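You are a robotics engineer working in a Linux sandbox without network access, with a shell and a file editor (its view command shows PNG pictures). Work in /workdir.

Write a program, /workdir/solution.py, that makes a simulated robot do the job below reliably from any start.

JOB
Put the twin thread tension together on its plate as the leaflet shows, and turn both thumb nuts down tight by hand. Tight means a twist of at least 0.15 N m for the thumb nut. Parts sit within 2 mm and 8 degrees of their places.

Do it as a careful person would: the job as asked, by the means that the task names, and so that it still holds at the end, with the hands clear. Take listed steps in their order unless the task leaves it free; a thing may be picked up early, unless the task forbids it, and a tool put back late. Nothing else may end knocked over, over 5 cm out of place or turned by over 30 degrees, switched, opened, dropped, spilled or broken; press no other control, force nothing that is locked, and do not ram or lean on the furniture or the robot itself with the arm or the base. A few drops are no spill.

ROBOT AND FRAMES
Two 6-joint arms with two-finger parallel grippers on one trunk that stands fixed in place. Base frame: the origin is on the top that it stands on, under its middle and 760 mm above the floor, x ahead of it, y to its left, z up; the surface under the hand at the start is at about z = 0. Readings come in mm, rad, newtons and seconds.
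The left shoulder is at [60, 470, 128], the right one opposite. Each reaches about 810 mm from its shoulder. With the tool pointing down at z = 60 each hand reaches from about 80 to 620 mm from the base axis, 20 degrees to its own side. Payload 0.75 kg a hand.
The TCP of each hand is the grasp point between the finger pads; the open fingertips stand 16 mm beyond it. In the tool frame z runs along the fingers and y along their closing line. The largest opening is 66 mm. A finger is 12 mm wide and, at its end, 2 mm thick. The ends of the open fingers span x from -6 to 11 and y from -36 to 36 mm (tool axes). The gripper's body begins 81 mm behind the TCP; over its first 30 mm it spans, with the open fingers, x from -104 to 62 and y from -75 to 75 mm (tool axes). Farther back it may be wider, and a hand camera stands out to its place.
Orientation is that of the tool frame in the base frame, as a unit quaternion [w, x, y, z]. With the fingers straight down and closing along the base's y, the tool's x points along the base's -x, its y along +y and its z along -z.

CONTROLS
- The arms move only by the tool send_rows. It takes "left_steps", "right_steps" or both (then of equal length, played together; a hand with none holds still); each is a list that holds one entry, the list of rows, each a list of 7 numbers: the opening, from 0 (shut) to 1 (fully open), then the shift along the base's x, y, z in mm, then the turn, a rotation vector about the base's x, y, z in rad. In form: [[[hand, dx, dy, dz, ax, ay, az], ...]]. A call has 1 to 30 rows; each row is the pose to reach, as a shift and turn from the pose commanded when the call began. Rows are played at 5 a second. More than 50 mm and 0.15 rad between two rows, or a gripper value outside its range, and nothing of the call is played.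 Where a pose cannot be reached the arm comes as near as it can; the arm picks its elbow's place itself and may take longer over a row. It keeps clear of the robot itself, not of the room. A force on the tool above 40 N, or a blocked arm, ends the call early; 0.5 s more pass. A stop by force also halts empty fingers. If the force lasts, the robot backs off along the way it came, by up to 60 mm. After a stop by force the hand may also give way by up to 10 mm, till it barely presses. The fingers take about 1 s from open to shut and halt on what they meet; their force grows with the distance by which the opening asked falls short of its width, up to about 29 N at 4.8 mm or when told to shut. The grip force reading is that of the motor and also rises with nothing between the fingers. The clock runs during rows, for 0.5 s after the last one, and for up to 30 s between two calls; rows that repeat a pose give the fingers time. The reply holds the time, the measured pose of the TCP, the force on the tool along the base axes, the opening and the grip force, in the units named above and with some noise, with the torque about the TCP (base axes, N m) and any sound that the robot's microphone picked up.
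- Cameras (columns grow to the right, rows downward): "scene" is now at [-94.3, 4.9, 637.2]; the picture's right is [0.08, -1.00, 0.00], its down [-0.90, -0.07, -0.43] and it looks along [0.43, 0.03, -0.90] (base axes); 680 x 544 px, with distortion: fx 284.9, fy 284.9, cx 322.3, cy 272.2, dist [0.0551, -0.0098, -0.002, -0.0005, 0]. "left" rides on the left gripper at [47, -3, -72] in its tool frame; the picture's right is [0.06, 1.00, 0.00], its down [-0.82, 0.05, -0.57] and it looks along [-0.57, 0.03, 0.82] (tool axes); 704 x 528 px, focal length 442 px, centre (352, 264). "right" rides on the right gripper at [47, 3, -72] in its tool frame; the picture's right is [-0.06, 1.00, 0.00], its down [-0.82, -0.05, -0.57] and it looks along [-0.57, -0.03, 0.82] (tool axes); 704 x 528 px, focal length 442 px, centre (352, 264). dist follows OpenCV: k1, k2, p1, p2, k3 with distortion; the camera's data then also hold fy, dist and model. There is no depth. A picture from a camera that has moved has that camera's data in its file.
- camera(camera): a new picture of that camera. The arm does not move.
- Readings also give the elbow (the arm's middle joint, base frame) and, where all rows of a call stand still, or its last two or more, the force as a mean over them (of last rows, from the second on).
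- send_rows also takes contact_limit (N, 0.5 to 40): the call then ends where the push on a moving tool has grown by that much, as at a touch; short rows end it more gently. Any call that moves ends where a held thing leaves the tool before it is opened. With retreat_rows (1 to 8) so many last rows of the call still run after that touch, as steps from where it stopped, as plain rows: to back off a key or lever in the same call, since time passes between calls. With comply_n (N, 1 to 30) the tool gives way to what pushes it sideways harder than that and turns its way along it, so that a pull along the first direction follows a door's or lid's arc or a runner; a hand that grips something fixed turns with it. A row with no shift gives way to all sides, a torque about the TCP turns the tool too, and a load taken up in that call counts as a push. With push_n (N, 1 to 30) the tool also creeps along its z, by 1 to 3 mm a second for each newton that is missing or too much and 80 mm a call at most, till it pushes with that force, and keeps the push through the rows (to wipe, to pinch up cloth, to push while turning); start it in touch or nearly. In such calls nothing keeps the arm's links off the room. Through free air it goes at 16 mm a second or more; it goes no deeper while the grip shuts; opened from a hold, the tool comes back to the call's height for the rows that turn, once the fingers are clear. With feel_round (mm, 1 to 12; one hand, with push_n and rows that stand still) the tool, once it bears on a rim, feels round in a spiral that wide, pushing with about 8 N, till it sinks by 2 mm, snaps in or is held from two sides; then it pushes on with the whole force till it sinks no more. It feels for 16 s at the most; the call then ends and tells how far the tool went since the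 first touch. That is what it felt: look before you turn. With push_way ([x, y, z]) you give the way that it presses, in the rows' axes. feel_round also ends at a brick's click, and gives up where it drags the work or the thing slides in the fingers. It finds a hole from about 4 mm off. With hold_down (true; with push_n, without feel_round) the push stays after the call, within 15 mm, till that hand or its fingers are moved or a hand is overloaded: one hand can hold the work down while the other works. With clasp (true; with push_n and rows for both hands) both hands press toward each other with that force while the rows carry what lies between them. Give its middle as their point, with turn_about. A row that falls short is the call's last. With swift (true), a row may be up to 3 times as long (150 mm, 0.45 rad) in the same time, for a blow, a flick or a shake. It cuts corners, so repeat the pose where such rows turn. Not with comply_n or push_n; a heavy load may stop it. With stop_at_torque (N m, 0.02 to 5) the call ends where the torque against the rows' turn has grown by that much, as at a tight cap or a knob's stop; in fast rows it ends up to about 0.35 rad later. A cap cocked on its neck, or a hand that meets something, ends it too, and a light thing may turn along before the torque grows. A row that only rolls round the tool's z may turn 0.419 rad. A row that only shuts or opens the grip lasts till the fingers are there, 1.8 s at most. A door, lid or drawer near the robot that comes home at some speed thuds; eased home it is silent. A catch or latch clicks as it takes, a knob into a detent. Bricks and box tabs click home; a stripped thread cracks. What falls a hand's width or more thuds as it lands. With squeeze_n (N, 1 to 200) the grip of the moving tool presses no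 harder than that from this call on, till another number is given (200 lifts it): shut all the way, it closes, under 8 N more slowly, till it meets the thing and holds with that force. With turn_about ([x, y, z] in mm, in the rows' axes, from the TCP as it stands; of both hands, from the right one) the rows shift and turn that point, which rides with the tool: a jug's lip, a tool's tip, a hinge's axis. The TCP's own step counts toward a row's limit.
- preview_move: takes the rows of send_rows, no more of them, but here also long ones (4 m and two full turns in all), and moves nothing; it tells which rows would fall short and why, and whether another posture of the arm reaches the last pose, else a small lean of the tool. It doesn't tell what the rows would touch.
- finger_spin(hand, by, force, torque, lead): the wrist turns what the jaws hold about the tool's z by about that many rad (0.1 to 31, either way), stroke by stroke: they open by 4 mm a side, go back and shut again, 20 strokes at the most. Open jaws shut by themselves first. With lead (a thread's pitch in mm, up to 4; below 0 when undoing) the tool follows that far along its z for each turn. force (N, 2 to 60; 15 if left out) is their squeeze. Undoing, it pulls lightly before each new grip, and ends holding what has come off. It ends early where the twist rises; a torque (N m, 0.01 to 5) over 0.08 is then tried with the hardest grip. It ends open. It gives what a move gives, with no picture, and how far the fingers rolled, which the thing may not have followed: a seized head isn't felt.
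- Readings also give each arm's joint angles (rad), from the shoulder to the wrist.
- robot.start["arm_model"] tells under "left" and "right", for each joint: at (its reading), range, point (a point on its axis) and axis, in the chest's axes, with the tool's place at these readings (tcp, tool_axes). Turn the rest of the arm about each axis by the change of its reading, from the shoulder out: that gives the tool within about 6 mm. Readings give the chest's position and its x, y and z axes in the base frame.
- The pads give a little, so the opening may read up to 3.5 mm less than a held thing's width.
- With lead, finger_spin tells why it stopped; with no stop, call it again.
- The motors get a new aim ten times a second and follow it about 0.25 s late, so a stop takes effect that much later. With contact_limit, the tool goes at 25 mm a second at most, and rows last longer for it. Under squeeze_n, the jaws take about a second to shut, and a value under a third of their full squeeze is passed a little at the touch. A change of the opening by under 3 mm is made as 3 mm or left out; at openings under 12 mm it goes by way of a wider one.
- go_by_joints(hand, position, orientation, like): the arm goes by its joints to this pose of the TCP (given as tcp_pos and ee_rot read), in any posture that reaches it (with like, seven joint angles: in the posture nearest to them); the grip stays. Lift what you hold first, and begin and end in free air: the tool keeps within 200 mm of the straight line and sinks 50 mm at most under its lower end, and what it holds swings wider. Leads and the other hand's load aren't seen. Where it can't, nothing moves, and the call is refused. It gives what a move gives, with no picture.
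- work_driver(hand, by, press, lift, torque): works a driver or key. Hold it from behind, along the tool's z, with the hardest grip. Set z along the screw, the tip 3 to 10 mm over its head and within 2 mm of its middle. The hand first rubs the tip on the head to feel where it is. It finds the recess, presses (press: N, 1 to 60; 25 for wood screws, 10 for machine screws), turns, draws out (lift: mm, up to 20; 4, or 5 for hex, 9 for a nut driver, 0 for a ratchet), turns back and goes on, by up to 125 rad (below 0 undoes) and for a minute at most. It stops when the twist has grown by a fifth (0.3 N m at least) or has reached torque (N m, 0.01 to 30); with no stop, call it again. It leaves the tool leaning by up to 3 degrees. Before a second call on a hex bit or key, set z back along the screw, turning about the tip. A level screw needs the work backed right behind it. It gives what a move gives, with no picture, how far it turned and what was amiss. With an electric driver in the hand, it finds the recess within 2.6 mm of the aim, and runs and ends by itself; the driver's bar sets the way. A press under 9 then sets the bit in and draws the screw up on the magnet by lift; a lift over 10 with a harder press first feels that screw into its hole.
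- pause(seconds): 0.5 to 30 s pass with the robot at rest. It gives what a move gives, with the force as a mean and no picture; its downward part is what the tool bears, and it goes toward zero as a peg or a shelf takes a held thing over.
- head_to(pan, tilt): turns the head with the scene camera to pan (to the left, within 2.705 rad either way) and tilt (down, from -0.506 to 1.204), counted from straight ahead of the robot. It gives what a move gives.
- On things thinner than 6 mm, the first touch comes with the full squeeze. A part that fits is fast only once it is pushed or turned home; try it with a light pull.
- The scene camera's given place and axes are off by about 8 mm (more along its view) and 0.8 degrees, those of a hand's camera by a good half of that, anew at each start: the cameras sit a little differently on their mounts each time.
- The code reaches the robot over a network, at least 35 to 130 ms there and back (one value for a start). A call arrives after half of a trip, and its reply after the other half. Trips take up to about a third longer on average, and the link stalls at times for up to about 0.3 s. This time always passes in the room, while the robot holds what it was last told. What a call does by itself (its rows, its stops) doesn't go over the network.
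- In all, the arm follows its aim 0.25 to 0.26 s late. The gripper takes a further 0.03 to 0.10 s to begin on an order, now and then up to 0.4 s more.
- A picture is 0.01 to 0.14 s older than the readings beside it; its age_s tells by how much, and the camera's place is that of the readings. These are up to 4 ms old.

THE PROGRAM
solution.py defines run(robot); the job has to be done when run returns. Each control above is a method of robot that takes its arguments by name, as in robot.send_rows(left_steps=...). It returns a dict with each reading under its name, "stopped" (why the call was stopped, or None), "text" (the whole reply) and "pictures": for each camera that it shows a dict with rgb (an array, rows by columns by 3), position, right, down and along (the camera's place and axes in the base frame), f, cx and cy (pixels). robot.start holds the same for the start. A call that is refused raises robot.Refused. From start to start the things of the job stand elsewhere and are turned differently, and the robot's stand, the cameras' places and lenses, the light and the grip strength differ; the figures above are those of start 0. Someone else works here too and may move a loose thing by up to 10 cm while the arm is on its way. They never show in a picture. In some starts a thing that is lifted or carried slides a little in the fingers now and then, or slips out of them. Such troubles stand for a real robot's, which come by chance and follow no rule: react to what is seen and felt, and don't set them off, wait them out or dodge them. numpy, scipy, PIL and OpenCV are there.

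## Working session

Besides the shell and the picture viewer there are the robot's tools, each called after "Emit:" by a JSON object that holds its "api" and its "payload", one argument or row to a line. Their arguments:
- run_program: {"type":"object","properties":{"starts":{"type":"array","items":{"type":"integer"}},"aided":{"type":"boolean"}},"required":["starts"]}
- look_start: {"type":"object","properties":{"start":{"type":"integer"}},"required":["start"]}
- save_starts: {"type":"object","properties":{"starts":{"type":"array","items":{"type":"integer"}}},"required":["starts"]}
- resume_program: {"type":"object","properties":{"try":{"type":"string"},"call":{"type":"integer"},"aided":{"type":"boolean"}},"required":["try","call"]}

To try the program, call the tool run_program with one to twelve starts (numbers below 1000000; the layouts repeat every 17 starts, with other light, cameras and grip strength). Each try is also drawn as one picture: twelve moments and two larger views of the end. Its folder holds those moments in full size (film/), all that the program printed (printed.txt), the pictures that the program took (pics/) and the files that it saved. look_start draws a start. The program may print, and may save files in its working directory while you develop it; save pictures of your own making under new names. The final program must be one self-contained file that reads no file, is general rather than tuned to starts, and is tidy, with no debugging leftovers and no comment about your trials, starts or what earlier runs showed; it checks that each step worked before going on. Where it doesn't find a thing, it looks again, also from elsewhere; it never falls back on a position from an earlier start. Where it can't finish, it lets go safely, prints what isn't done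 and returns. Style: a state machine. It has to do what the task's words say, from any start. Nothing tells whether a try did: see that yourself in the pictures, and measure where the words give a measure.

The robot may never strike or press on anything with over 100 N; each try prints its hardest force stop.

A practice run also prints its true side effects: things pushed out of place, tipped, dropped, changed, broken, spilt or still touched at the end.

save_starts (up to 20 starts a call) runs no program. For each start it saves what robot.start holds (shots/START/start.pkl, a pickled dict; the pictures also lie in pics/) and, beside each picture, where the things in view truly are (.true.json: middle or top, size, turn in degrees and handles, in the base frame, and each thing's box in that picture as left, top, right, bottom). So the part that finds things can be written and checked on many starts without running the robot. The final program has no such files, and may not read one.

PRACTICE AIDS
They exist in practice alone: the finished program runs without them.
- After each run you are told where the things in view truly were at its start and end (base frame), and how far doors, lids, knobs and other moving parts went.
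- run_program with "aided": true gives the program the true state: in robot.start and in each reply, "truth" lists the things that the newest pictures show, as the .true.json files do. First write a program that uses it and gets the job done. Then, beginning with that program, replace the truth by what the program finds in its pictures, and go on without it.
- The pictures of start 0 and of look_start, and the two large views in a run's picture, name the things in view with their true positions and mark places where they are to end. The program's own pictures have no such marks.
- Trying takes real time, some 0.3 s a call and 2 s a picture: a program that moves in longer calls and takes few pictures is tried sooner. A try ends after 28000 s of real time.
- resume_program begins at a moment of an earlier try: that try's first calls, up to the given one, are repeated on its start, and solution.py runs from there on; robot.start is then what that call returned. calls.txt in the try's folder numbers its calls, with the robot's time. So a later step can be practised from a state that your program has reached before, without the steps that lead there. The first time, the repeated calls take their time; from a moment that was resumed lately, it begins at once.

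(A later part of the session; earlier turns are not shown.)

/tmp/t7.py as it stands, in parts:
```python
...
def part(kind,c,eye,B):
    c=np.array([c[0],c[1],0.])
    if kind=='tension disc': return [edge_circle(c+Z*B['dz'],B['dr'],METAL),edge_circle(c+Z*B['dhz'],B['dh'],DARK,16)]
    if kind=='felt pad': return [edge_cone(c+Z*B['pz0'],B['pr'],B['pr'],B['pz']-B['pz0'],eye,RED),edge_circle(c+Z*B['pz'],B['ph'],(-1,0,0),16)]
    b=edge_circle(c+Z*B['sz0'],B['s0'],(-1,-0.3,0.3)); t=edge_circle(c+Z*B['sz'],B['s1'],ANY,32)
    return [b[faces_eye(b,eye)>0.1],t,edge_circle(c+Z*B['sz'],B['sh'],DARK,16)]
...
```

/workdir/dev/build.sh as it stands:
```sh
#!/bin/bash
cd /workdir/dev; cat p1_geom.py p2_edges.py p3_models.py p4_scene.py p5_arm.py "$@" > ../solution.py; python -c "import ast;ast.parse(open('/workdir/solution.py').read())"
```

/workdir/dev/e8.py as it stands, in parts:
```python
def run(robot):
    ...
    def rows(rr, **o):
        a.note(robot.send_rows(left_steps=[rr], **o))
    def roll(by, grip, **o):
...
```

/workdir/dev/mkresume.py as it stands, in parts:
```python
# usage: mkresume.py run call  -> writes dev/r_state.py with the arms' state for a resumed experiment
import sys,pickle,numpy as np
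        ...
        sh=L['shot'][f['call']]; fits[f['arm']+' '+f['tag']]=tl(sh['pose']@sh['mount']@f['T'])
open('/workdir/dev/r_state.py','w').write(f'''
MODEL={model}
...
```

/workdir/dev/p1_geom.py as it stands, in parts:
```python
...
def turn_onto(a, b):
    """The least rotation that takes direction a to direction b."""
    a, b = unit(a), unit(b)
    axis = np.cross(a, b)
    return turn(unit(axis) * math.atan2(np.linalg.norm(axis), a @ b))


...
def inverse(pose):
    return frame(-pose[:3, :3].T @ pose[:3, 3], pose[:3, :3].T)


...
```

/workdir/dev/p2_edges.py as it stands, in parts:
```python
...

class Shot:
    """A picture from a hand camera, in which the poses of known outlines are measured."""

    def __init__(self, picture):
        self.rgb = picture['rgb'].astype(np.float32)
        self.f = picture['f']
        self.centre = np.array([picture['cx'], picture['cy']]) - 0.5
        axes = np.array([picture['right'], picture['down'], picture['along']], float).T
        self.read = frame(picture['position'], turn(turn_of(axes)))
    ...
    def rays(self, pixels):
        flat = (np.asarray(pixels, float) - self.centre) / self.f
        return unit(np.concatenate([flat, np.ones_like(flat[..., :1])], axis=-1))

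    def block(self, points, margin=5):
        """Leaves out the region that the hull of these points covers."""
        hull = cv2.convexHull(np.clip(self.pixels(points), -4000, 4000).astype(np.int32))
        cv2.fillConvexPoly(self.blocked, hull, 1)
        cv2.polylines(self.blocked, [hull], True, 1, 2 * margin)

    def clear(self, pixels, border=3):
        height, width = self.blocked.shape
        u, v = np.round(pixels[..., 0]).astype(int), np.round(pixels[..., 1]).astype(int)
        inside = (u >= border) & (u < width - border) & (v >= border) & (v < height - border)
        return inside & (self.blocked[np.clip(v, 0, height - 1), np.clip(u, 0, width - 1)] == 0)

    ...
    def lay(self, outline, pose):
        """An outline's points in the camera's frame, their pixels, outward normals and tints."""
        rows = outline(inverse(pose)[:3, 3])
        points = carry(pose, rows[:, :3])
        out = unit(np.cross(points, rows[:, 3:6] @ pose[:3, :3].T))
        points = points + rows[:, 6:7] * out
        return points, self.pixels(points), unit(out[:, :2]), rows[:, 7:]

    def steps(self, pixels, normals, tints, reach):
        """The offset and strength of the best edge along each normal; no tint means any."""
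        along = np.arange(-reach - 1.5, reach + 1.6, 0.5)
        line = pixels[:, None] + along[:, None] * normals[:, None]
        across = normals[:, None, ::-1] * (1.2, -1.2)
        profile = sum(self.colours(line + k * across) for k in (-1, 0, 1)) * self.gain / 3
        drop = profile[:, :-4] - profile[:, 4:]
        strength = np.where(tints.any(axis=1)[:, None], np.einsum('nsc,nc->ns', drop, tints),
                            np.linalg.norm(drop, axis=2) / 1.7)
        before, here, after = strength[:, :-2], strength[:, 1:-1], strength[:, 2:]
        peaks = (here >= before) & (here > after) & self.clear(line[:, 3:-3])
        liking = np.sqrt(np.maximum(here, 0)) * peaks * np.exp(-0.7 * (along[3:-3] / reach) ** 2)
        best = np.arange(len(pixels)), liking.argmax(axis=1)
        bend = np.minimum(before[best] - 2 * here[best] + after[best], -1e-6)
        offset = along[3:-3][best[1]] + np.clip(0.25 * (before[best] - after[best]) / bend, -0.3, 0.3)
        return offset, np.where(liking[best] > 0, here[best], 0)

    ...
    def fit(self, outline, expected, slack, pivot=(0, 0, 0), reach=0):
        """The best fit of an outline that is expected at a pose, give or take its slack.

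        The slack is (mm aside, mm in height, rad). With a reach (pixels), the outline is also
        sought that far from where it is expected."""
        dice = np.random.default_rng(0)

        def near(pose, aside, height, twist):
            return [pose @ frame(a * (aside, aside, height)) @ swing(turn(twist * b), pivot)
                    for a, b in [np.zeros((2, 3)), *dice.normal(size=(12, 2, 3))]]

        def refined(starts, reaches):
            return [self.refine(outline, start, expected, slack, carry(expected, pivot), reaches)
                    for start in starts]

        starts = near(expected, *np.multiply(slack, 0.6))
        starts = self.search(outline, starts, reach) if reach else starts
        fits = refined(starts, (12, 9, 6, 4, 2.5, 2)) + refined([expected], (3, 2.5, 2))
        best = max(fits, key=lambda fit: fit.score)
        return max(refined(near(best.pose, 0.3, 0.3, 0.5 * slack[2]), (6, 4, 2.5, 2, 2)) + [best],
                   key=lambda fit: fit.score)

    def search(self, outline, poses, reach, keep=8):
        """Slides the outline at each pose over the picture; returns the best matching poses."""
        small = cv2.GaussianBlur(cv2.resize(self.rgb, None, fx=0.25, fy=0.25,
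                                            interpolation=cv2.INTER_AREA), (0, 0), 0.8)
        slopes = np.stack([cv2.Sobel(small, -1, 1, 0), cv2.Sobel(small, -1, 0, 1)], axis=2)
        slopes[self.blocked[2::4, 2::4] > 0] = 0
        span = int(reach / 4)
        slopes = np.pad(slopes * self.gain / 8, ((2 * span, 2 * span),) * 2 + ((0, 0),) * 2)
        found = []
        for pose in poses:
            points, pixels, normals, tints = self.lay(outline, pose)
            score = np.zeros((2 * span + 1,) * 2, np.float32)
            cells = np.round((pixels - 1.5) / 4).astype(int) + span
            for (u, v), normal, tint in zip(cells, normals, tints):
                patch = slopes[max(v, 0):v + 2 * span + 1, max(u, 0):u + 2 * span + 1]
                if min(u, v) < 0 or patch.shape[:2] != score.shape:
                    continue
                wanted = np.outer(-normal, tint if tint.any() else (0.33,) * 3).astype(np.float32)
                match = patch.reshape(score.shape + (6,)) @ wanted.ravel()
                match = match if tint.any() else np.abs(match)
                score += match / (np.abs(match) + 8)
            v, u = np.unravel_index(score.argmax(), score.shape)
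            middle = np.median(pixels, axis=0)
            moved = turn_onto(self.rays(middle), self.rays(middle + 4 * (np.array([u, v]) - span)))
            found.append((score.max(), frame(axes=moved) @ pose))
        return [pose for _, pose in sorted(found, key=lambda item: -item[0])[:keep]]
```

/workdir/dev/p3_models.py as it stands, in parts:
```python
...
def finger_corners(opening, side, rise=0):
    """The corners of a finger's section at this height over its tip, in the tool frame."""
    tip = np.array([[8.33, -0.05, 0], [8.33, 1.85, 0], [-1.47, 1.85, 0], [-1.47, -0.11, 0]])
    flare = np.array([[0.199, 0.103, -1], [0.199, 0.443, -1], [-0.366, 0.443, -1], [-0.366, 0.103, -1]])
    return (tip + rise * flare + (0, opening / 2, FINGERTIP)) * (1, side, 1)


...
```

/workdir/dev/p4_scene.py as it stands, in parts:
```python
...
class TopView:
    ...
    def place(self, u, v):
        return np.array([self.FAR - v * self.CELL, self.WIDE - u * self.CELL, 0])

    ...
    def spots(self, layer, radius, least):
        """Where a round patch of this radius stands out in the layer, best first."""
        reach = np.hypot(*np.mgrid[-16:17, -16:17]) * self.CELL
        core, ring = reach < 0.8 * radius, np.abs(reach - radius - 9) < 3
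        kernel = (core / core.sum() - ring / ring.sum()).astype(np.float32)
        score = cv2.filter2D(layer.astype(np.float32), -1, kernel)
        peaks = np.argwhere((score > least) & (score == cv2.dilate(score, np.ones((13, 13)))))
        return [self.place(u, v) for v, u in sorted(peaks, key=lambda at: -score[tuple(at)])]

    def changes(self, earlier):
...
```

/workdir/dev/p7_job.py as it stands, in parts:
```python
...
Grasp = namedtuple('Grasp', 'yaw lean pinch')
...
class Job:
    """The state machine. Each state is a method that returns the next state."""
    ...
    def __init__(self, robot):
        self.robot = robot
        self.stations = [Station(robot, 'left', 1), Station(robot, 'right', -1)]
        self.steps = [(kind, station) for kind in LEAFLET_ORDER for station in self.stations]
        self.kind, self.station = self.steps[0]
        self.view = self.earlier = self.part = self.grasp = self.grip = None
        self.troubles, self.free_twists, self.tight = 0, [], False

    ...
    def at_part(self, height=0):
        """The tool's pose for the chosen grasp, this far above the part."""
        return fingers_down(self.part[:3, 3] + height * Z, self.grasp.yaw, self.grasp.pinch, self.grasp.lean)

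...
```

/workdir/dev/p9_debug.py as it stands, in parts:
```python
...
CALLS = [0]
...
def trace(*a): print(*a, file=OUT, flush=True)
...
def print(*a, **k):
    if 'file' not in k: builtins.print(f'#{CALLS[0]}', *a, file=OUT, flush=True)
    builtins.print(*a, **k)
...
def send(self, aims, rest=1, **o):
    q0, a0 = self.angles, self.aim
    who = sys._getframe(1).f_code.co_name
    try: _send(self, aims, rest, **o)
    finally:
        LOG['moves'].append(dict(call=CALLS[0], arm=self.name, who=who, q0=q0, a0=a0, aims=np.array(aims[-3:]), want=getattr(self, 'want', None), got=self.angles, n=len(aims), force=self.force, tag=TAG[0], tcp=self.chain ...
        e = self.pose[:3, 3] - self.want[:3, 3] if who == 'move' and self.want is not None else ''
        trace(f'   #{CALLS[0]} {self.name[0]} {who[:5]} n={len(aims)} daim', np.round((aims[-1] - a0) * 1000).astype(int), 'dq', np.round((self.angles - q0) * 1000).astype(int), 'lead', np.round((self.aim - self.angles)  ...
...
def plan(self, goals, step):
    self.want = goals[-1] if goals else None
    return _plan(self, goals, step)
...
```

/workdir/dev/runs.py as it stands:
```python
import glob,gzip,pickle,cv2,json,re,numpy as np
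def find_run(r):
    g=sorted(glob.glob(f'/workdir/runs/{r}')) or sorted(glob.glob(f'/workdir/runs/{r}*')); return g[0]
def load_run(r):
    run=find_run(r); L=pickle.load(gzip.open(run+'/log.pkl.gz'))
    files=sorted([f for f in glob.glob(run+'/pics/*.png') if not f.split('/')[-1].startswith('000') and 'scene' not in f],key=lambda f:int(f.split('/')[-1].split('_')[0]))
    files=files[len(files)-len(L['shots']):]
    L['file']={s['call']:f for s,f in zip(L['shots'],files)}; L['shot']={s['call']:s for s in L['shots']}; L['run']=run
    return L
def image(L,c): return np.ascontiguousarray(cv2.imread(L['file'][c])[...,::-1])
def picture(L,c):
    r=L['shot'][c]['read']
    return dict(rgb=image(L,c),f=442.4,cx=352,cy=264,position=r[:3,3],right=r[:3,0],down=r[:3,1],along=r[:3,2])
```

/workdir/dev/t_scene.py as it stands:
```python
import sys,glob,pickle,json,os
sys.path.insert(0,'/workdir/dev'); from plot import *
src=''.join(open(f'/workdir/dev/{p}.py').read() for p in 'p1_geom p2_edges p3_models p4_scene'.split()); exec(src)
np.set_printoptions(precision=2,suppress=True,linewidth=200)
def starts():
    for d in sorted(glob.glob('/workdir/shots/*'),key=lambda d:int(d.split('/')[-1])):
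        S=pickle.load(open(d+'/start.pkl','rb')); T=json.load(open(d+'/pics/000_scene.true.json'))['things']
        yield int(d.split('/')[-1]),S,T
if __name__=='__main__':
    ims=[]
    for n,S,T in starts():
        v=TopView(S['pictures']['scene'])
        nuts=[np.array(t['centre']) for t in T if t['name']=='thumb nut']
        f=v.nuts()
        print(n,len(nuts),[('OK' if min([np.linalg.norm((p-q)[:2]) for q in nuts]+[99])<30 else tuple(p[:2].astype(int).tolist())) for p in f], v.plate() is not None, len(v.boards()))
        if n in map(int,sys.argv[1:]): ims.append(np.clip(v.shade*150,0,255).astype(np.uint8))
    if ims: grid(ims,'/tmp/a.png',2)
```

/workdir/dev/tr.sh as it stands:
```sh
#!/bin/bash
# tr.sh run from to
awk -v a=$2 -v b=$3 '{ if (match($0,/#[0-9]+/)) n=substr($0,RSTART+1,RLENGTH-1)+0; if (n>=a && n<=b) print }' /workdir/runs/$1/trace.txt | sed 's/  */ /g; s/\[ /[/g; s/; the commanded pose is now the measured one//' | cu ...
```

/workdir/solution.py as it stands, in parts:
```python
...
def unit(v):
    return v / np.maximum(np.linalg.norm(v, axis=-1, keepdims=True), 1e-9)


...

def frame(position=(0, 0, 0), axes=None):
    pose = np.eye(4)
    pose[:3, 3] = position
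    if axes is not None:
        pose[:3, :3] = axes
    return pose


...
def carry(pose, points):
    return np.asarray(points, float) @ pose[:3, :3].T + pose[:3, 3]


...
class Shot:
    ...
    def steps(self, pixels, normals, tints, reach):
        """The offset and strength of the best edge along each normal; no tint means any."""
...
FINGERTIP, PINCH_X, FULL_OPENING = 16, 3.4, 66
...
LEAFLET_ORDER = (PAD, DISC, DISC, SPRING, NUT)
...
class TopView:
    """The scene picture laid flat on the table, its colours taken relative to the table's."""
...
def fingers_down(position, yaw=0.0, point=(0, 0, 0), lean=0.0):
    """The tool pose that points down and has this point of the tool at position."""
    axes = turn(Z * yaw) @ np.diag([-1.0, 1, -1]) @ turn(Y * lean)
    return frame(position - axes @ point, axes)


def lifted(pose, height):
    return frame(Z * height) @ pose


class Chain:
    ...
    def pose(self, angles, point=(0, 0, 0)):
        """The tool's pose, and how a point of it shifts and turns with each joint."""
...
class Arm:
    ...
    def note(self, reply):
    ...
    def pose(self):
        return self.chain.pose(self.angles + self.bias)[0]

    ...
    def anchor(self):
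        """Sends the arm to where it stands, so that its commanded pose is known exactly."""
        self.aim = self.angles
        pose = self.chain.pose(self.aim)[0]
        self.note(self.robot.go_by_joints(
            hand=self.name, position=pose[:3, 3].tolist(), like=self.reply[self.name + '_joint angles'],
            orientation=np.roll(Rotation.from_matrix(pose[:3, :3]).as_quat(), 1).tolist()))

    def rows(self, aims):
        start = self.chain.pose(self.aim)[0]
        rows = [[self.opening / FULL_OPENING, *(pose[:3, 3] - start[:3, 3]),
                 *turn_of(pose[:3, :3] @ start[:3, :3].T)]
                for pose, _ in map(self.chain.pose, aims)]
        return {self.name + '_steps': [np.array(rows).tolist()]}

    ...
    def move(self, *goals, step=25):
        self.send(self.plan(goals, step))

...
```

View /tmp/a.png

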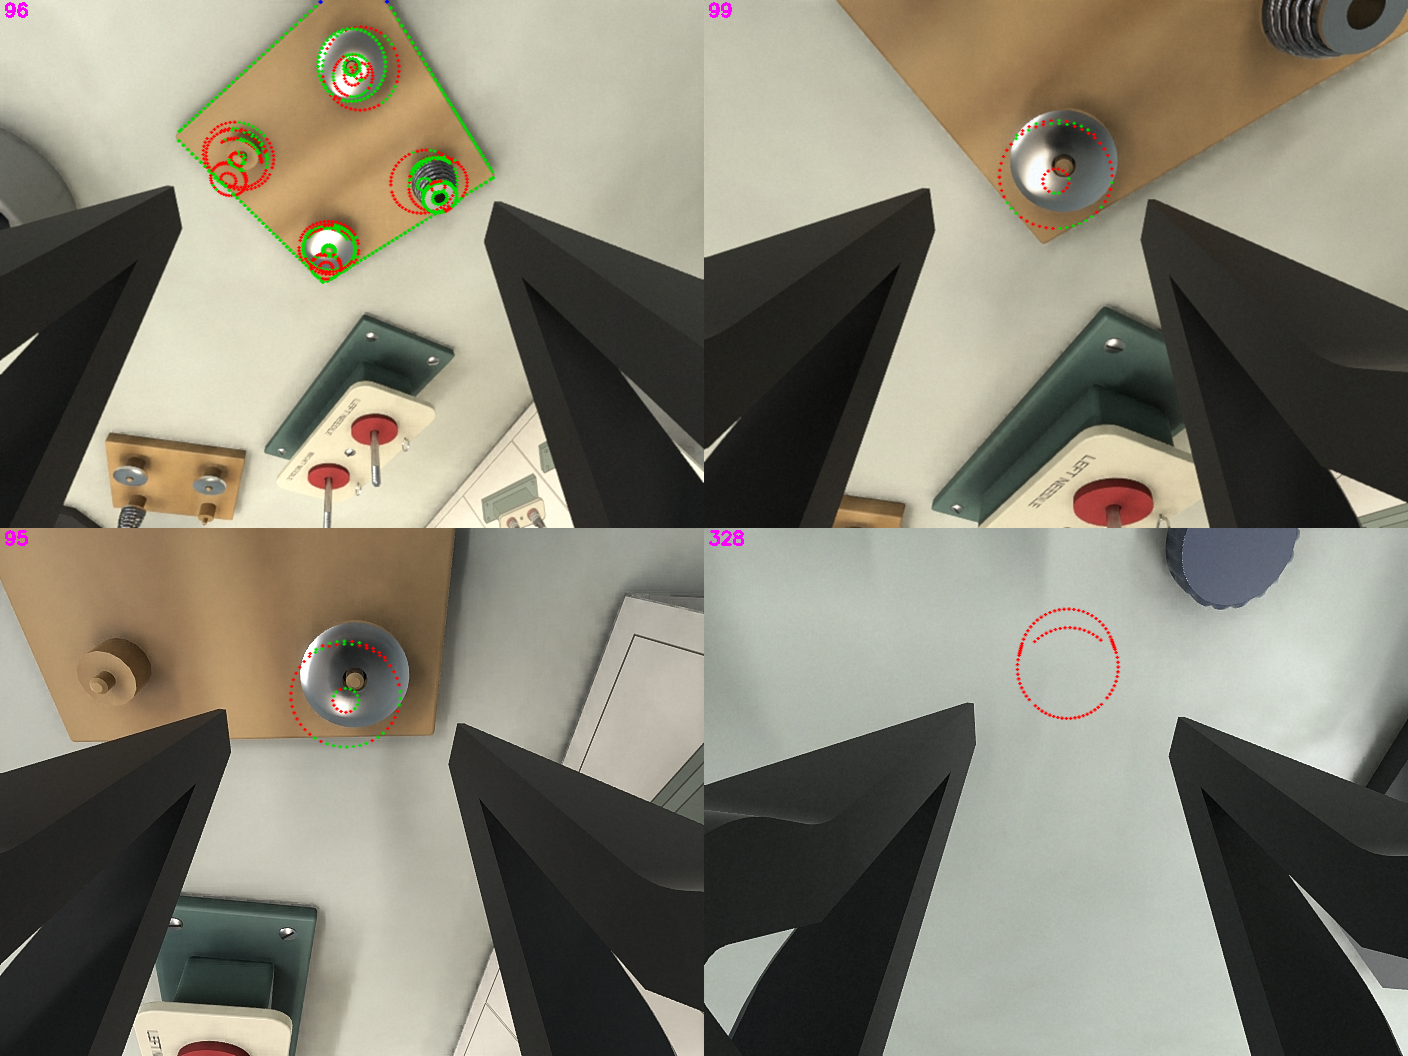

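```bash
cd /workdir; dev/tr.sh 016_start12 362 396 150| grep -v 'stops so far' | grep -v ' fit '; cat > dev/resume.py <<'E'
"""resume.py RUN CALL [state] [extra.py]: builds solution.py that goes on from the state snapshot at that call."""
import sys,gzip,pickle,glob,subprocess
run=glob.glob(f'/workdir/runs/{sys.argv[1]}')[0]; call=int(sys.argv[2])
L=pickle.load(gzip.open(run+'/log.pkl.gz'))
S=[s for s in L['states'] if s['call']==call]; print([s['name'] for s in S])
want=sys.argv[3] if len(sys.argv)>3 else None
s=next((x for x in S if x['name']==want),S[0]); state=want or s['name']
files=sorted([f for f in glob.glob(run+'/pics/*_scene.png') if '/000_' not in f],key=lambda f:int(f.split('/')[-1].split('_')[0]))
files=files[len(files)-len(L['scenes']):]
import cv2,numpy as np,base64
scenes=[(sc,f) for sc,f in zip(L['scenes'],files) if sc['call']<=call]
clean=[x['call']+1 for x in L['states'] if x['name']=='survey' and x['rest']['troubles']==0 and x['call']<call]
def pack(sc,f): return ({k:np.array(v).tolist() for k,v in sc.items() if k in ('position','right','down','along','f','fy','cx','cy','dist')},base64.b64encode(open(f,'rb').read()).decode())
early=[x for x in scenes if x[0]['call'] in clean][-1:] or scenes[-1:]
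code=f'''
SNAP = {s!r}
SCENES = {[pack(*x) for x in early+scenes[-1:]]!r}
def unplain(v, robot):
    if isinstance(v, list): return [unplain(x, robot) for x in v]
    if not isinstance(v, tuple): return v
    if v[0] == 'obj':
        o = object.__new__(globals()[v[1]]); vars(o).update({{k: unplain(x, robot) for k, x in v[2].items()}})
        if v[1] == 'Arm': o.robot = robot; o.note(robot.start)
        return o
    if v[0] == 'kind': return next(k for k in LEAFLET_ORDER if k.name == v[1])
    if v[0] == 'named': return globals()[v[1]](*unplain(v[2], robot))
    if v[0] == 'arr': return np.array(v[1])
    return tuple(unplain(v[1], robot))
_Station = Station
_init = Job.__init__
def init(self, robot):
    import base64
    global Station
    ready = unplain(SNAP['stations'], robot)
    Station = lambda robot, name, side: ready[side < 0]
    _init(self, robot); Station = _Station
    vars(self).update({{k: unplain(v, robot) for k, v in SNAP['rest'].items()}})
    self.steps = self.steps[len(self.steps) - SNAP['left']:]
    self.kind, self.station = self.steps[0]
    self.earlier, self.view = [TopView(dict(d, rgb=np.ascontiguousarray(cv2.imdecode(np.frombuffer(base64.b64decode(b), np.uint8), 1)[..., ::-1]))) for d, b in SCENES]
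    self.prepare = getattr(self, {state!r})
    CALLS[0] = {call}
    if 'patch' in globals(): patch(self)
Job.__init__ = init
'''
open('/workdir/dev/r_state.py','w').write(code)
subprocess.run(['/workdir/dev/build.sh','p7_job.py','p9_debug.py','r_state.py']+sys.argv[4:],check=True)
E
cat > dev/x1.py <<'E'
def probe(self):
    arm = self.arm
    r = self.robot
    def show(): trace('TEXT', arm.reply['text'].replace('\n', ' | ')[:300] if 0 else ' | '.join(l for l in arm.reply['text'].split('\n') if not l.startswith(('left_', 'right_', 'chest', 'head'))))
    tip = carry(self.station.plate, self.station.tip)
    arm.move(lifted(arm.pose, max(tip[2] + 40 - arm.pose[2, 3], 0)), step=12); show()
    arm.opening = FULL_OPENING
    aims = arm.plan([fingers_down(tip + (-20, 0, 40))], 25)
    trace(np.round(np.array(aims), 3)); trace(np.round(np.array(arm.rows(aims)['left_steps'][0]), 2)); trace(arm.reply['left_joint angles'])
    trace(r.preview_move(**arm.rows(aims))['text'])
    arm.send(aims); show(); trace(arm.reply['left_joint angles'])
    arm.send([arm.aim], rest=4); show()
    arm.anchor(); show()
    arm.move(self.station.rest); show()
    self.station = st = self.stations[1]; arm = st.arm
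    self.part = frame((193.1, -405.2, -0.5))
    out = unit((self.part[:3, 3] - arm.chain.shoulder) * (1, 1, 0)); outward = math.atan2(out[1], out[0])
    arm.move(fingers_down(np.array([193., -405, 140]), outward))
    for opening in (66, 45):
      arm.opening = opening
      for lean in (0, 0.2, 0.35):
        for dy in (-0.6, -0.3, 0, 0.3, 0.6):
            self.grasp = Grasp(outward + dy, lean, np.array([PINCH_X + 9 * lean, 0, 19]))
            res = []
            for step in (60, 25, 8):
                t = r.preview_move(**arm.rows(arm.plan([self.at_part(100), self.at_part(0)], step)[-30:]))['text']
                res.append(t[:150])
            trace(opening, lean, dy, res)
    return None
def patch(self): self.prepare = lambda: probe(self)
E
python dev/resume.py 016_start2 470 check x1.py
```

```text
 #362 l move n=21 daim [-168 991 -1796 -3 815 1200] dq [-165 969 -1790 -6 812 1200] lead [-3 -4 -18 2 5 -2] at [264.9 -38.4 132.9] F [-10. 23.6 -7.3] 
 #363 OFFSET [0.39 0.06 28.87] tilt [-0.6 0.29] grip [3.35 0.14 17.27] [-0.15 -0.34]
== #363 left thumb nut thread t=534.7
 #364 l move n=4 daim [-2 0 86 9 -70 -10] dq [-3 3 78 7 -70 -5] lead [-2 -7 -10 4 5 -7] at [265. -38. 108.1] F [-5.1 11.7 -0.9] w 27.0 err [0.61 0.2 -
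 #365 l nudge n=2 daim [0 -49 0 0 0 0] dq [-1 5 -14 2 14 -1] lead [-1 -60 4 2 -10 -5] at [264.9 -37.7 109.8] F [-1.2 1.5 -7.4] w 27.0 err 
 #366 l nudge n=2 daim [0 -4 0 0 0 0] dq [0 -12 6 0 -5 0] lead [-1 -53 -3 2 -5 -5] at [264.9 -37.7 114.5] F [6.3 -15.1 -0.2] w 27.0 err 
 #367 OFFSET [0.48 0.51 10.46] tilt [0.23 0.15] grip [3.53 0.08 17.07] [-0.41 -0.28]
 #368 l nudge n=2 daim [0 61 0 0 0 0] dq [0 10 -1 0 -5 0] lead [-1 -2 -2 1 1 -6] at [265.3 -38.6 109. ] F [1.2 -3.1 5.6] w 27.0 err 
 #369 l nudge n=2 daim [5 0 0 0 8 0] dq [2 0 10 0 -3 -3] lead [2 -2 -12 2 12 -2] at [263.7 -37.8 106.3] F [3.4 -5.5 3.9] w 27.0 err 
 #370 l nudge n=2 daim [-6 0 0 0 -19 0] dq [-2 12 -13 1 4 -2] lead [-2 -13 1 1 -11 0] at [264.9 -39. 103.9] F [-6.9 17.1 -1.7] w 27.0 err 
 #371 l nudge n=2 daim [0 -42 0 0 0 0] dq [0 -2 2 1 -9 2] lead [-2 -53 -1 0 -3 -2] at [265.4 -40.2 104.3] F [1.5 -4.4 -3.7] w 27.0 err 
 #372 l nudge n=2 daim [0 -6 0 0 0 0] dq [0 -10 5 -1 -9 0] lead [-2 -50 -6 1 6 -3] at [265.8 -41.1 108. ] F [10. -25.7 4.5] w 27.0 err 
 #373 l nudge n=2 daim [5 0 0 0 16 0] dq [1 0 -2 -2 12 1] lead [1 -50 -4 3 10 -3] at [264.9 -39.3 108.6] F [9. -21.6 2.2] w 27.0 err 
 #374 l nudge n=2 daim [2 0 0 0 6 0] dq [0 -4 8 6 7 -4] lead [3 -46 -12 -4 9 1] at [262.6 -37. 108.5] F [2.9 -6.6 -2.9] w 27.0 err 
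 #375 l nudge n=2 daim [-9 0 0 0 -21 0] dq [-3 -2 1 -5 -14 1] lead [-2 -44 -13 1 2 -1] at [266. -38.6 109.1] F [4.5 -13.4 -1. ] w 27.0 err 
 #376 l nudge n=2 daim [8 0 0 0 9 0] dq [2 1 -3 1 5 2] lead [4 -45 -10 0 5 -2] at [264.7 -38.7 109.6] F [1.3 -2.2 -4. ] w 27.0 err 
 #377 l nudge n=2 daim [0 0 0 0 3 0] dq [0 -2 2 1 -2 -2] lead [4 -43 -11 -1 10 0] at [264.6 -38.8 110.1] F [4.9 -10.9 -1.7] w 27.0 err 
 #378 l nudge n=2 daim [-1 0 0 0 3 0] dq [1 0 -3 -3 15 1] lead [2 -43 -8 2 -2 -1] at [263.6 -36.5 111.2] F [-2.1 7.5 -7. ] w 27.0 err 
 #379 l nudge n=2 daim [0 45 0 0 0 0] dq [-1 7 -1 3 -2 -1] lead [3 -5 -7 -1 0 0] at [263.7 -37.2 107.7] F [-3.2 8. 0.2] w 27.0 err 
 #380 l nudge n=2 daim [-6 0 0 0 -11 0] dq [-1 4 0 0 -4 2] lead [-3 -9 -7 -1 -6 -2] at [264.3 -37.7 105.5] F [-9.4 22.1 -4.8] w 27.0 err 
 #381 l nudge n=2 daim [0 -39 0 0 0 0] dq [-1 1 -7 -3 -2 -1] lead [-2 -49 1 2 -5 -1] at [265.9 -38.9 107.1] F [7.3 -15.4 0.2] w 27.0 err 
 #382 l nudge n=2 daim [7 0 0 0 15 0] dq [1 -3 7 3 3 -3] lead [4 -46 -7 -1 8 2] at [263.9 -37.6 106.3] F [4.3 -9.7 -1.3] w 27.0 err 
 #383 l nudge n=2 daim [-5 0 0 0 -16 0] dq [0 0 -5 -3 -2 -1] lead [-1 -46 -2 2 -6 2] at [265.3 -38.6 108. ] F [3.2 -9.5 -0.9] w 27.0 err 
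 #384 OFFSET [0.59 -0.72 4.39] tilt [0.38 -0.11] grip [3.58 0.08 16.92] [-0.45 -0.39]
 #385 l nudge n=2 daim [0 47 0 0 0 0] dq [0 3 7 3 -14 0] lead [0 -2 -9 -1 8 2] at [265.3 -39.9 104. ] F [-2.1 6. 0.5] w 27.0 err 
 #386 OFFSET [0.61 -1.04 -0.36] tilt [0.48 -0.1 ] grip [3.57 0.07 16.92] [-0.48 -0.31]
 #387 l nudge n=2 daim [0 5 0 0 0 0] dq [-1 8 -3 0 10 -1] lead [0 -5 -6 -2 -2 3] at [265. -38.3 100.5] F [2.9 -8.4 12.7] w 27.0 err 
 #388 OFFSET [-0.02 0.24 -2.61] tilt [0.16 -0.13] grip [3.78 -0. 16.52] [0.07 0.31]
== #388 left thumb nut lower t=567.1
== #388 left thumb nut start_nut t=567.1
 #389 l move n=1 daim [0 0 0 0 0 0] dq [0 0 0 0 0 0] lead [0 -5 -6 -2 -2 3] at [265. -38.3 100.5] F [2.9 -6.9 11.6] w 27.0 err 
 #390 l set_f n=1 daim [0 0 0 0 0 0] dq [0 5 -1 -4 0 1] lead [0 -10 -5 3 -3 2] at [265.5 -38. 97.9] F [-5.9 14.6 -0.9] w 44.3 err 
== #390 left thumb nut run_down t=571.1
NUT gap 6.02 [4.46 -0.13 14. ] [0.06]
 #392 l move n=2 daim [10 -60 34 2 -21 13] dq [5 -14 18 6 -13 5] lead [5 -57 10 -1 -11 10] at [261.7 -38.7 100.1] F [10. -26.1 3.2] w 44.3 err [0.75 -
 #393 l roll n=4 daim [0 0 0 0 0 1500] dq [3 -7 12 -2 -10 1503] lead [2 -49 -2 1 -1 7] at [260.3 -38.9 100.5] F [2.3 -6.7 -3.8] w 44.3 err 
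 #394 l set_f n=1 daim [0 0 0 0 0 0] dq [-1 -3 4 -1 -3 5] lead [3 -46 -6 1 2 1] at [260.7 -38.7 100.8] F [3. -7.1 0.3] w 27.0 err 
 #395 l roll n=8 daim [0 0 0 0 0 -3000] dq [1 -2 -4 1 2 -2996] lead [2 -44 -2 1 0 -2] at [260.3 -39.4 103.1] F [5.6 -12.8 -0.6] w 27.0 err 
 #396 l set_f n=1 daim [0 0 0 0 0 0] dq [0 -1 0 0 0 -1] lead [2 -44 -2 1 0 -1] at [260.2 -39.3 103.4] F [5.4 -14.3 1.8] w 40.0 err 
['check']
```

Emit:
{"api": "resume_program", "payload": {
  "try": "016_start2",
  "call": 470
}}

```text
start 2: the program ran to its end; ended at 728 s after 97 calls; force stops 0; side effects: none; picture: runs/017_start2/film.png
truly, at the start (base frame, mm): felt pad middle [227.0, 137.0, 24.0], turned -84.0 degrees; tension disc middle [221.0, 207.0, 24.0], turned -84.0 degrees; tension disc middle [297.0, 144.0, 24.0], turned -84.0 degrees; tension spring middle [290.0, 213.0, 33.0], turned -84.0 degrees; felt pad middle [307.0, -341.0, 24.0], turned -99.0 degrees; tension disc middle [249.0, -260.0, 24.0], turned -99.0 degrees; tension disc middle [318.0, -272.0, 24.0], turned -99.0 degrees; tension spring middle [237.0, -329.0, 33.0], turned -99.0 degrees; thumb nut middle [77.0, 86.0, 8.0], turned 87.0 degrees; thumb nut middle [188.0, -410.0, 8.0], turned -47.0 degrees; leaflet middle [497.0, 4.0, 133.0], turned -80.0 degrees; peg board middle [278.0, -300.0, 14.0], turned -99.0 degrees; peg board middle [259.0, 175.0, 14.0], turned -84.0 degrees
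truly, at the end (base frame, mm): felt pad middle [280.0, -34.0, 48.0], turned 41.0 degrees; tension disc middle [280.0, -35.0, 56.0], turned 43.0 degrees; tension disc middle [280.0, -34.0, 52.0], turned 41.0 degrees; tension spring middle [279.0, -34.0, 69.0], turned 0.0 degrees; felt pad middle [280.0, -106.0, 48.0], turned -179.0 degrees; tension disc middle [280.0, -106.0, 56.0], turned -133.0 degrees; tension spring middle [280.0, -107.0, 69.0], turned -99.0 degrees; thumb nut middle [280.0, -34.0, 87.0], turned 148.0 degrees; thumb nut middle [188.0, -410.0, 8.0], turned -47.0 degrees; peg board middle [278.0, -300.0, 14.0], turned -99.0 degrees; peg board middle [259.0, 175.0, 14.0], turned -84.0 degrees; large red heel lift middle [237.0, -730.0, 23.0], turned -90.0 degrees; leaflet middle [449.0, -740.0, 133.0], turned -90.0 degrees; large brown heel lift middle [235.0, -820.0, 23.0], turned -90.0 degrees; lift board middle [238.0, -820.0, 10.0], turned -90.0 degrees
cpu 3 calls 567
```

```bash
cd /workdir; grep -v 'preview_move' runs/017_start2/trace.txt | sed 's/  */ /g; s/right hand out of reach, approached as far as the arm can//g; s/the arm would meet the robot.s body/BODY/g' | cut -c1-330
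```

```text
 #471 l move n=4 daim [ 0 9 -142 2 118 20] dq [ 1 8 -137 -4 112 22] lead [ 0 -4 -8 2 8 -16] at [267.3 -46.3 129.9] F [-4.7 12.3 -6.6] w 40.3 err [ 1.43 -2.35 4.11]
TEXT clock: 706.5 | left joints allow a turn about the tool's z of: [3.142, -2.793]
[[ 1.19 0.75 0.66 -0.1 1.68 0.18]
 [ 1.19 0.74 0.67 -0.1 1.68 0.26]
 [ 1.2 0.74 0.68 -0.1 1.67 0.35]
 [ 1.2 0.73 0.69 -0.1 1.67 0.44]
 [ 1.2 0.73 0.7 -0.1 1.66 0.53]
 [ 1.21 0.72 0.71 -0.1 1.66 0.61]
 [ 1.21 0.72 0.72 -0.1 1.65 0.7 ]
 [ 1.21 0.71 0.73 -0.1 1.65 0.79]
 [ 1.21 0.71 0.74 -0.1 1.65 0.88]
 [ 1.22 0.7 0.75 -0.1 1.64 0.96]
 [ 1.22 0.7 0.76 -0.1 1.64 1.05]
 [ 1.22 0.7 0.77 -0.1 1.64 1.14]
 [ 1.23 0.69 0.78 -0.1 1.63 1.23]]
[[ 1. -0.47 -0.96 22.95 -0.05 -0.02 0.02]
 [ 1. -2.2 -0.79 22.55 -0.05 -0.03 0.1 ]
 [ 1. -3.92 -0.63 22.14 -0.06 -0.03 0.18]
 [ 1. -5.64 -0.47 21.73 -0.07 -0.03 0.27]
 [ 1. -7.37 -0.31 21.32 -0.08 -0.03 0.35]
 [ 1. -9.09 -0.14 20.91 -0.08 -0.03 0.43]
 [ 1. -10.82 0.02 20.5 -0.09 -0.03 0.52]
 [ 1. -12.54 0.18 20.09 -0.1 -0.03 0.6 ]
 [ 1. -14.27 0.34 19.68 -0.11 -0.04 0.69]
 [ 1. -16. 0.5 19.26 -0.11 -0.04 0.77]
 [ 1. -17.73 0.66 18.84 -0.12 -0.04 0.85]
 [ 1. -19.51 0.8 18.42 -0.13 -0.04 0.94]
 [ 1. -21.24 0.96 18.01 -0.14 -0.04 1.02]]
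[1.187, 0.794, 0.0, 0.663, -0.096, 1.686, 0.171]
every row is in reach
 #473 l probe n=13 daim [ 39 -99 122 -10 -62 1070] dq [ 47 -51 65 -33 -22 1072] lead [ -8 -52 49 25 -31 -18] at [247.1 -46.9 138.9] F [ 5.4 -14.6 -0.2] w 66.0 err 
TEXT clock: 710.0 | left joints allow a turn about the tool's z of: [4.189, -1.745]
[1.232, 0.745, 0.0, 0.726, -0.127, 1.665, 1.244]
 #474 l probe n=1 daim [0 0 0 0 0 0] dq [ 1 -2 1 0 1 5] lead [ -8 -50 48 25 -32 -23] at [246.6 -46.7 139.4] F [ 4.4 -9.3 -2.2] w 66.0 err 
TEXT clock: 711.6 | left joints allow a turn about the tool's z of: [4.189, -1.745]
 #475 go_by_joints 
TEXT clock: 712.5
 #476 l move n=18 daim [ -679 -1330 1459 31 -122 -696] dq [ -677 -1318 1457 29 -127 -694] lead [ -2 -19 -1 1 4 -3] at [219.3 370.4 199.1] F [ 6. -5. 2.7] w 66.0 err [-0.69 0.36 -0.94]
TEXT clock: 716.9 | left joints allow a turn about the tool's z of: [3.491, -2.443]
 #477 r move n=7 daim [-104 -125 275 6 -155 -558] dq [ -96 -115 266 5 -147 -545] lead [-18 -14 4 5 -8 -26] at [ 191.8 -403.5 140.7] F [7.5 4.8 5.1] w 66.0 err [-1.22 1.45 0.69]
66 0 -0.6 ["right hand would fall short: row 6 (row 6: BODY; short by 28.0 mm and 0.017 rad; no clear posture reaches the last pose", "right hand would fall short: row 12, 13 (row 12: BODY; short by 6.0 mm and 0.0 rad; no clear posture reaches the last p", "right hand would fall short: row 27, 28, 29, 30 (row 27: BODY; short by 
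66 0 -0.3 ['every row is in reach', 'every row is in reach', 'every row is in reach']
66 0 0 ['every row is in reach', 'every row is in reach', 'every row is in reach']
66 0 0.3 ["right hand would fall short: row 5 (row 5: BODY; short by 45.0 mm and 0.017 rad; no clear posture reaches the last pose", "right hand would fall short: row 8, 9, 10 (row 8: BODY; short by 6.0 mm and 0.0 rad; no clear posture reaches the last ", "right hand would fall short: row 20, 21, 22, 23, 24, 25 (row 20: BODY; sh
66 0 0.6 ["right hand would fall short: row 5, 6 (row 5: BODY; short by 35.0 mm and 0.017 rad; no clear posture reaches the last p", "right hand would fall short: row 9, 10, 11, 12, 13 (row 9: BODY; short by 5.0 mm and 0.0 rad; no clear posture reaches ", "right hand would fall short: row 20, 21, 22, 23, 24, 25, 26, 27, 28, 29, 
66 0.2 -0.6 ['every row is in reach', 'every row is in reach', 'every row is in reach']
66 0.2 -0.3 ['every row is in reach', 'every row is in reach', 'every row is in reach']
66 0.2 0 ['every row is in reach', 'every row is in reach', 'every row is in reach']
66 0.2 0.3 ['every row is in reach', 'every row is in reach', 'every row is in reach']
66 0.2 0.6 ["right hand would fall short: row 5, 6 (row 5: BODY; short by 11.0 mm and 0.0 rad; no clear posture reaches the last pos", "right hand would fall short: row 12, 13, 14 (row 12: BODY; short by 19.0 mm and 0.0 rad; no clear posture reaches the l", "right hand would fall short: row 23, 24, 25, 26, 27, 28, 29, 30 (row 23
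66 0.35 -0.6 ['every row is in reach', 'every row is in reach', 'every row is in reach']
66 0.35 -0.3 ['every row is in reach', 'every row is in reach', 'every row is in reach']
66 0.35 0 ['every row is in reach', 'every row is in reach', 'every row is in reach']
66 0.35 0.3 ['every row is in reach', 'every row is in reach', 'every row is in reach']
66 0.35 0.6 ['every row is in reach', 'every row is in reach', 'every row is in reach']
45 0 -0.6 ["right hand would fall short: row 6 (row 6: BODY; short by 28.0 mm and 0.017 rad; no clear posture reaches the last pose", "right hand would fall short: row 12, 13 (row 12: BODY; short by 6.0 mm and 0.0 rad; no clear posture reaches the last p", "right hand would fall short: row 27, 28, 29, 30 (row 27: BODY; short by 
45 0 -0.3 ['every row is in reach', 'every row is in reach', 'every row is in reach']
45 0 0 ['every row is in reach', 'every row is in reach', 'every row is in reach']
45 0 0.3 ["right hand would fall short: row 5 (row 5: BODY; short by 45.0 mm and 0.017 rad; no clear posture reaches the last pose", "right hand would fall short: row 8, 9, 10 (row 8: BODY; short by 6.0 mm and 0.0 rad; no clear posture reaches the last ", "right hand would fall short: row 20, 21, 22, 23, 24, 25 (row 20: BODY; sh
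45 0 0.6 ["right hand would fall short: row 5, 6 (row 5: BODY; short by 35.0 mm and 0.017 rad; no clear posture reaches the last p", "right hand would fall short: row 9, 10, 11, 12, 13 (row 9: BODY; short by 5.0 mm and 0.0 rad; no clear posture reaches ", "right hand would fall short: row 20, 21, 22, 23, 24, 25, 26, 27, 28, 29, 
45 0.2 -0.6 ['every row is in reach', 'every row is in reach', 'every row is in reach']
45 0.2 -0.3 ['every row is in reach', 'every row is in reach', 'every row is in reach']
45 0.2 0 ['every row is in reach', 'every row is in reach', 'every row is in reach']
45 0.2 0.3 ['every row is in reach', 'every row is in reach', 'every row is in reach']
45 0.2 0.6 ["right hand would fall short: row 5, 6 (row 5: BODY; short by 11.0 mm and 0.0 rad; no clear posture reaches the last pos", "right hand would fall short: row 12, 13, 14 (row 12: BODY; short by 19.0 mm and 0.0 rad; no clear posture reaches the l", "right hand would fall short: row 23, 24, 25, 26, 27, 28, 29, 30 (row 23
45 0.35 -0.6 ['every row is in reach', 'every row is in reach', 'every row is in reach']
45 0.35 -0.3 ['every row is in reach', 'every row is in reach', 'every row is in reach']
45 0.35 0 ['every row is in reach', 'every row is in reach', 'every row is in reach']
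45 0.35 0.3 ['every row is in reach', 'every row is in reach', 'every row is in reach']
45 0.35 0.6 ['every row is in reach', 'every row is in reach', 'every row is in reach']
#567 cpu 3 calls 567
```

```bash
cd /workdir; python - <<'E'
def sub(path, a, b):
    s=open(path).read(); assert s.count(a)==1, (path,a); open(path,'w').write(s.replace(a,b))
p='/workdir/dev/p2_edges.py'
s=open(p).read()
a=s.index('    def search(self')
s=s[:a]+'''    def search(self, outline, poses, reach):
        """Slides the outline at each pose over the picture; returns poses at which it matches."""
        small = cv2.GaussianBlur(cv2.resize(self.rgb, None, fx=0.25, fy=0.25,
                                            interpolation=cv2.INTER_AREA), (0, 0), 0.8)
        span = int(reach / 4)
        slopes = np.stack([cv2.Sobel(small, -1, 1, 0), cv2.Sobel(small, -1, 0, 1)]) * self.gain / 8
        slopes[:, self.blocked[2::4, 2::4] > 0] = 0
        slopes = np.pad(slopes, ((0, 0), (2 * span, 2 * span), (2 * span, 2 * span), (0, 0)))
        ranks = []
        for pose in poses:
            _, pixels, normals, tints = self.lay(outline, pose)
            score = np.zeros((2 * span + 1,) * 2, np.float32)
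            cells = np.round((pixels - 1.5) / 4).astype(int) + span
            for (u, v), normal, tint in zip(cells, normals.tolist(), tints.astype(np.float32)):
                patch = slopes[:, max(v, 0):v + 2 * span + 1, max(u, 0):u + 2 * span + 1]
                if min(u, v) >= 0 and patch.shape[1:3] == score.shape:
                    drop = -normal[0] * patch[0] - normal[1] * patch[1]
                    match = drop @ tint if tint.any() else np.linalg.norm(drop, axis=2) / 1.7
                    score += match / (np.abs(match) + 5)
            middle = np.median(pixels, axis=0)
            ranks.append([(score[v, u], frame(axes=turn_onto(
                self.rays(middle), self.rays(middle + 4 * (np.array([u, v]) - span)))) @ pose)
                for v, u in peaks(score, 5)[:5]])
        best = sorted((rank[0] for rank in ranks[1:]), key=lambda item: -item[0])[:7]
        return [pose for _, pose in ranks[0] + best]
'''
s=s.replace('''class Shot:''','''def peaks(score, size, least=-np.inf):
    """The rows and columns of the local maxima of an array, highest first."""
    found = np.argwhere((score > least) & (score == cv2.dilate(score, np.ones((size, size)))))
    return found[np.argsort(-score[tuple(found.T)])]


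class Shot:''')
s=s.replace('''        peaks = (here >= before) & (here > after) & self.clear(line[:, 3:-3])
        liking = np.sqrt(np.maximum(here, 0)) * peaks *''','''        crests = (here >= before) & (here > after) & self.clear(line[:, 3:-3])
        liking = np.sqrt(np.maximum(here, 0)) * crests *''')
s=s.replace('''        fits = refined(starts, (12, 9, 6, 4, 2.5, 2)) + refined([expected], (3, 2.5, 2))''',
'''        fits = refined(starts + [expected], (12, 9, 6, 4, 2.5, 2)) + refined([expected], (3, 2.5, 2))''')
open(p,'w').write(s)
sub('/workdir/dev/p4_scene.py','''        peaks = np.argwhere((score > least) & (score == cv2.dilate(score, np.ones((13, 13)))))
        return [self.place(u, v) for v, u in sorted(peaks, key=lambda at: -score[tuple(at)])]
''','''        return [self.place(u, v) for v, u in peaks(score, 13, least)]
''')
E
cat > dev/t_fit.py <<'E'
import sys,time; sys.path.insert(0,'/workdir/dev')
from t_scene import *
from runs import *
exec(open('/workdir/dev/p5_arm.py').read())
KINDS={k.name:k for k in LEAFLET_ORDER}
def get_shot(L,c):
    s=L['shot'][c]; shot=Shot(picture(L,c))
    for side in (1,-1): shot.block(carry(inverse(s['mount']),np.vstack([finger_corners(s['width'],side,r) for r in (0,70)])))
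    return shot,s['pose']@s['mount']
if __name__=='__main__':
  t0=time.time(); n=0; sh=[]
  for run in sys.argv[1:]:
    L=load_run(run); prev=None
    for f in L['fits']:
        st=f['tag'].split()[-1]; first=st=='take' and prev!='take'; prev=st
        shot=None
        if first:
            kind=KINDS[' '.join(f['tag'].split()[1:-1])]; shot,eye=get_shot(L,f['call'])
            fit=shot.fit(partial(part_outline,kind),f['expected'],(5,4,0.005),np.zeros(3),30)
        elif st=='seek_on_board' and f['name']=='board_outline' and n%3==0:
            shot,eye=get_shot(L,f['call']); fit=shot.fit(board_outline,f['expected'],(15,12,0.06),150*Z,130)
        if shot is None: continue
        n+=1; d=np.linalg.norm((fit.pose-f['T'])[:3,3]); sh.append(fit.share)
        if d>1 or fit.share<0.75: print(run,f['call'],f['tag'],'old %.2f new %.2f d %.1f'%(f['share'],fit.share,d))
  print(n,(time.time()-t0)/n,np.percentile(sh,[0,5,50]))
E
python dev/t_fit.py 016_start11 016_start9 016_start4 016_start12 016_start15 016_start5
```

```text
016_start11 99 left tension disc take old 0.34 new 0.92 d 8.4
016_start11 110 left tension disc take old 0.39 new 0.92 d 7.0
016_start11 121 left tension disc take old 0.34 new 0.93 d 7.5
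016_start11 132 left tension disc take old 0.34 new 0.95 d 6.5
016_start11 143 left tension disc take old 0.36 new 0.93 d 9.0
016_start11 154 left tension disc take old 0.34 new 0.93 d 6.6
016_start9 95 left tension disc take old 0.41 new 0.93 d 6.4
016_start9 106 left tension disc take old 0.39 new 0.93 d 7.6
88 0.19065542383627457 [0.8  0.84 0.93]
```

```bash
cd /workdir; ls runs/003_start0/pics runs/004_start0/pics | grep png | head -40; python -c "
import cv2,numpy as np
a,b=[cv2.imread(f'runs/003_start0/pics/00{i}_right.png') for i in (3,5)]
cv2.imwrite('/tmp/a.png',cv2.resize(np.hstack([a,b]),None,fx=1.3,fy=1.3,interpolation=cv2.INTER_CUBIC))"
```

```text
000_left.png
000_right.png
000_scene.png
003_right.png
005_right.png
008_right.png
011_right.png
014_right.png
018_right.png
021_right.png
025_right.png
028_right.png
032_right.png
035_right.png
038_scene.png
000_left.png
000_right.png
000_scene.png
005_right.png
007_right.png
009_right.png
012_right.png
014_right.png
016_right.png
019_right.png
021_right.png
023_right.png
026_right.png
028_right.png
030_right.png
033_right.png
037_right.png
041_right.png
044_right.png
048_right.png
051_right.png
055_right.png
058_right.png
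061_right.png
065_right.png
```

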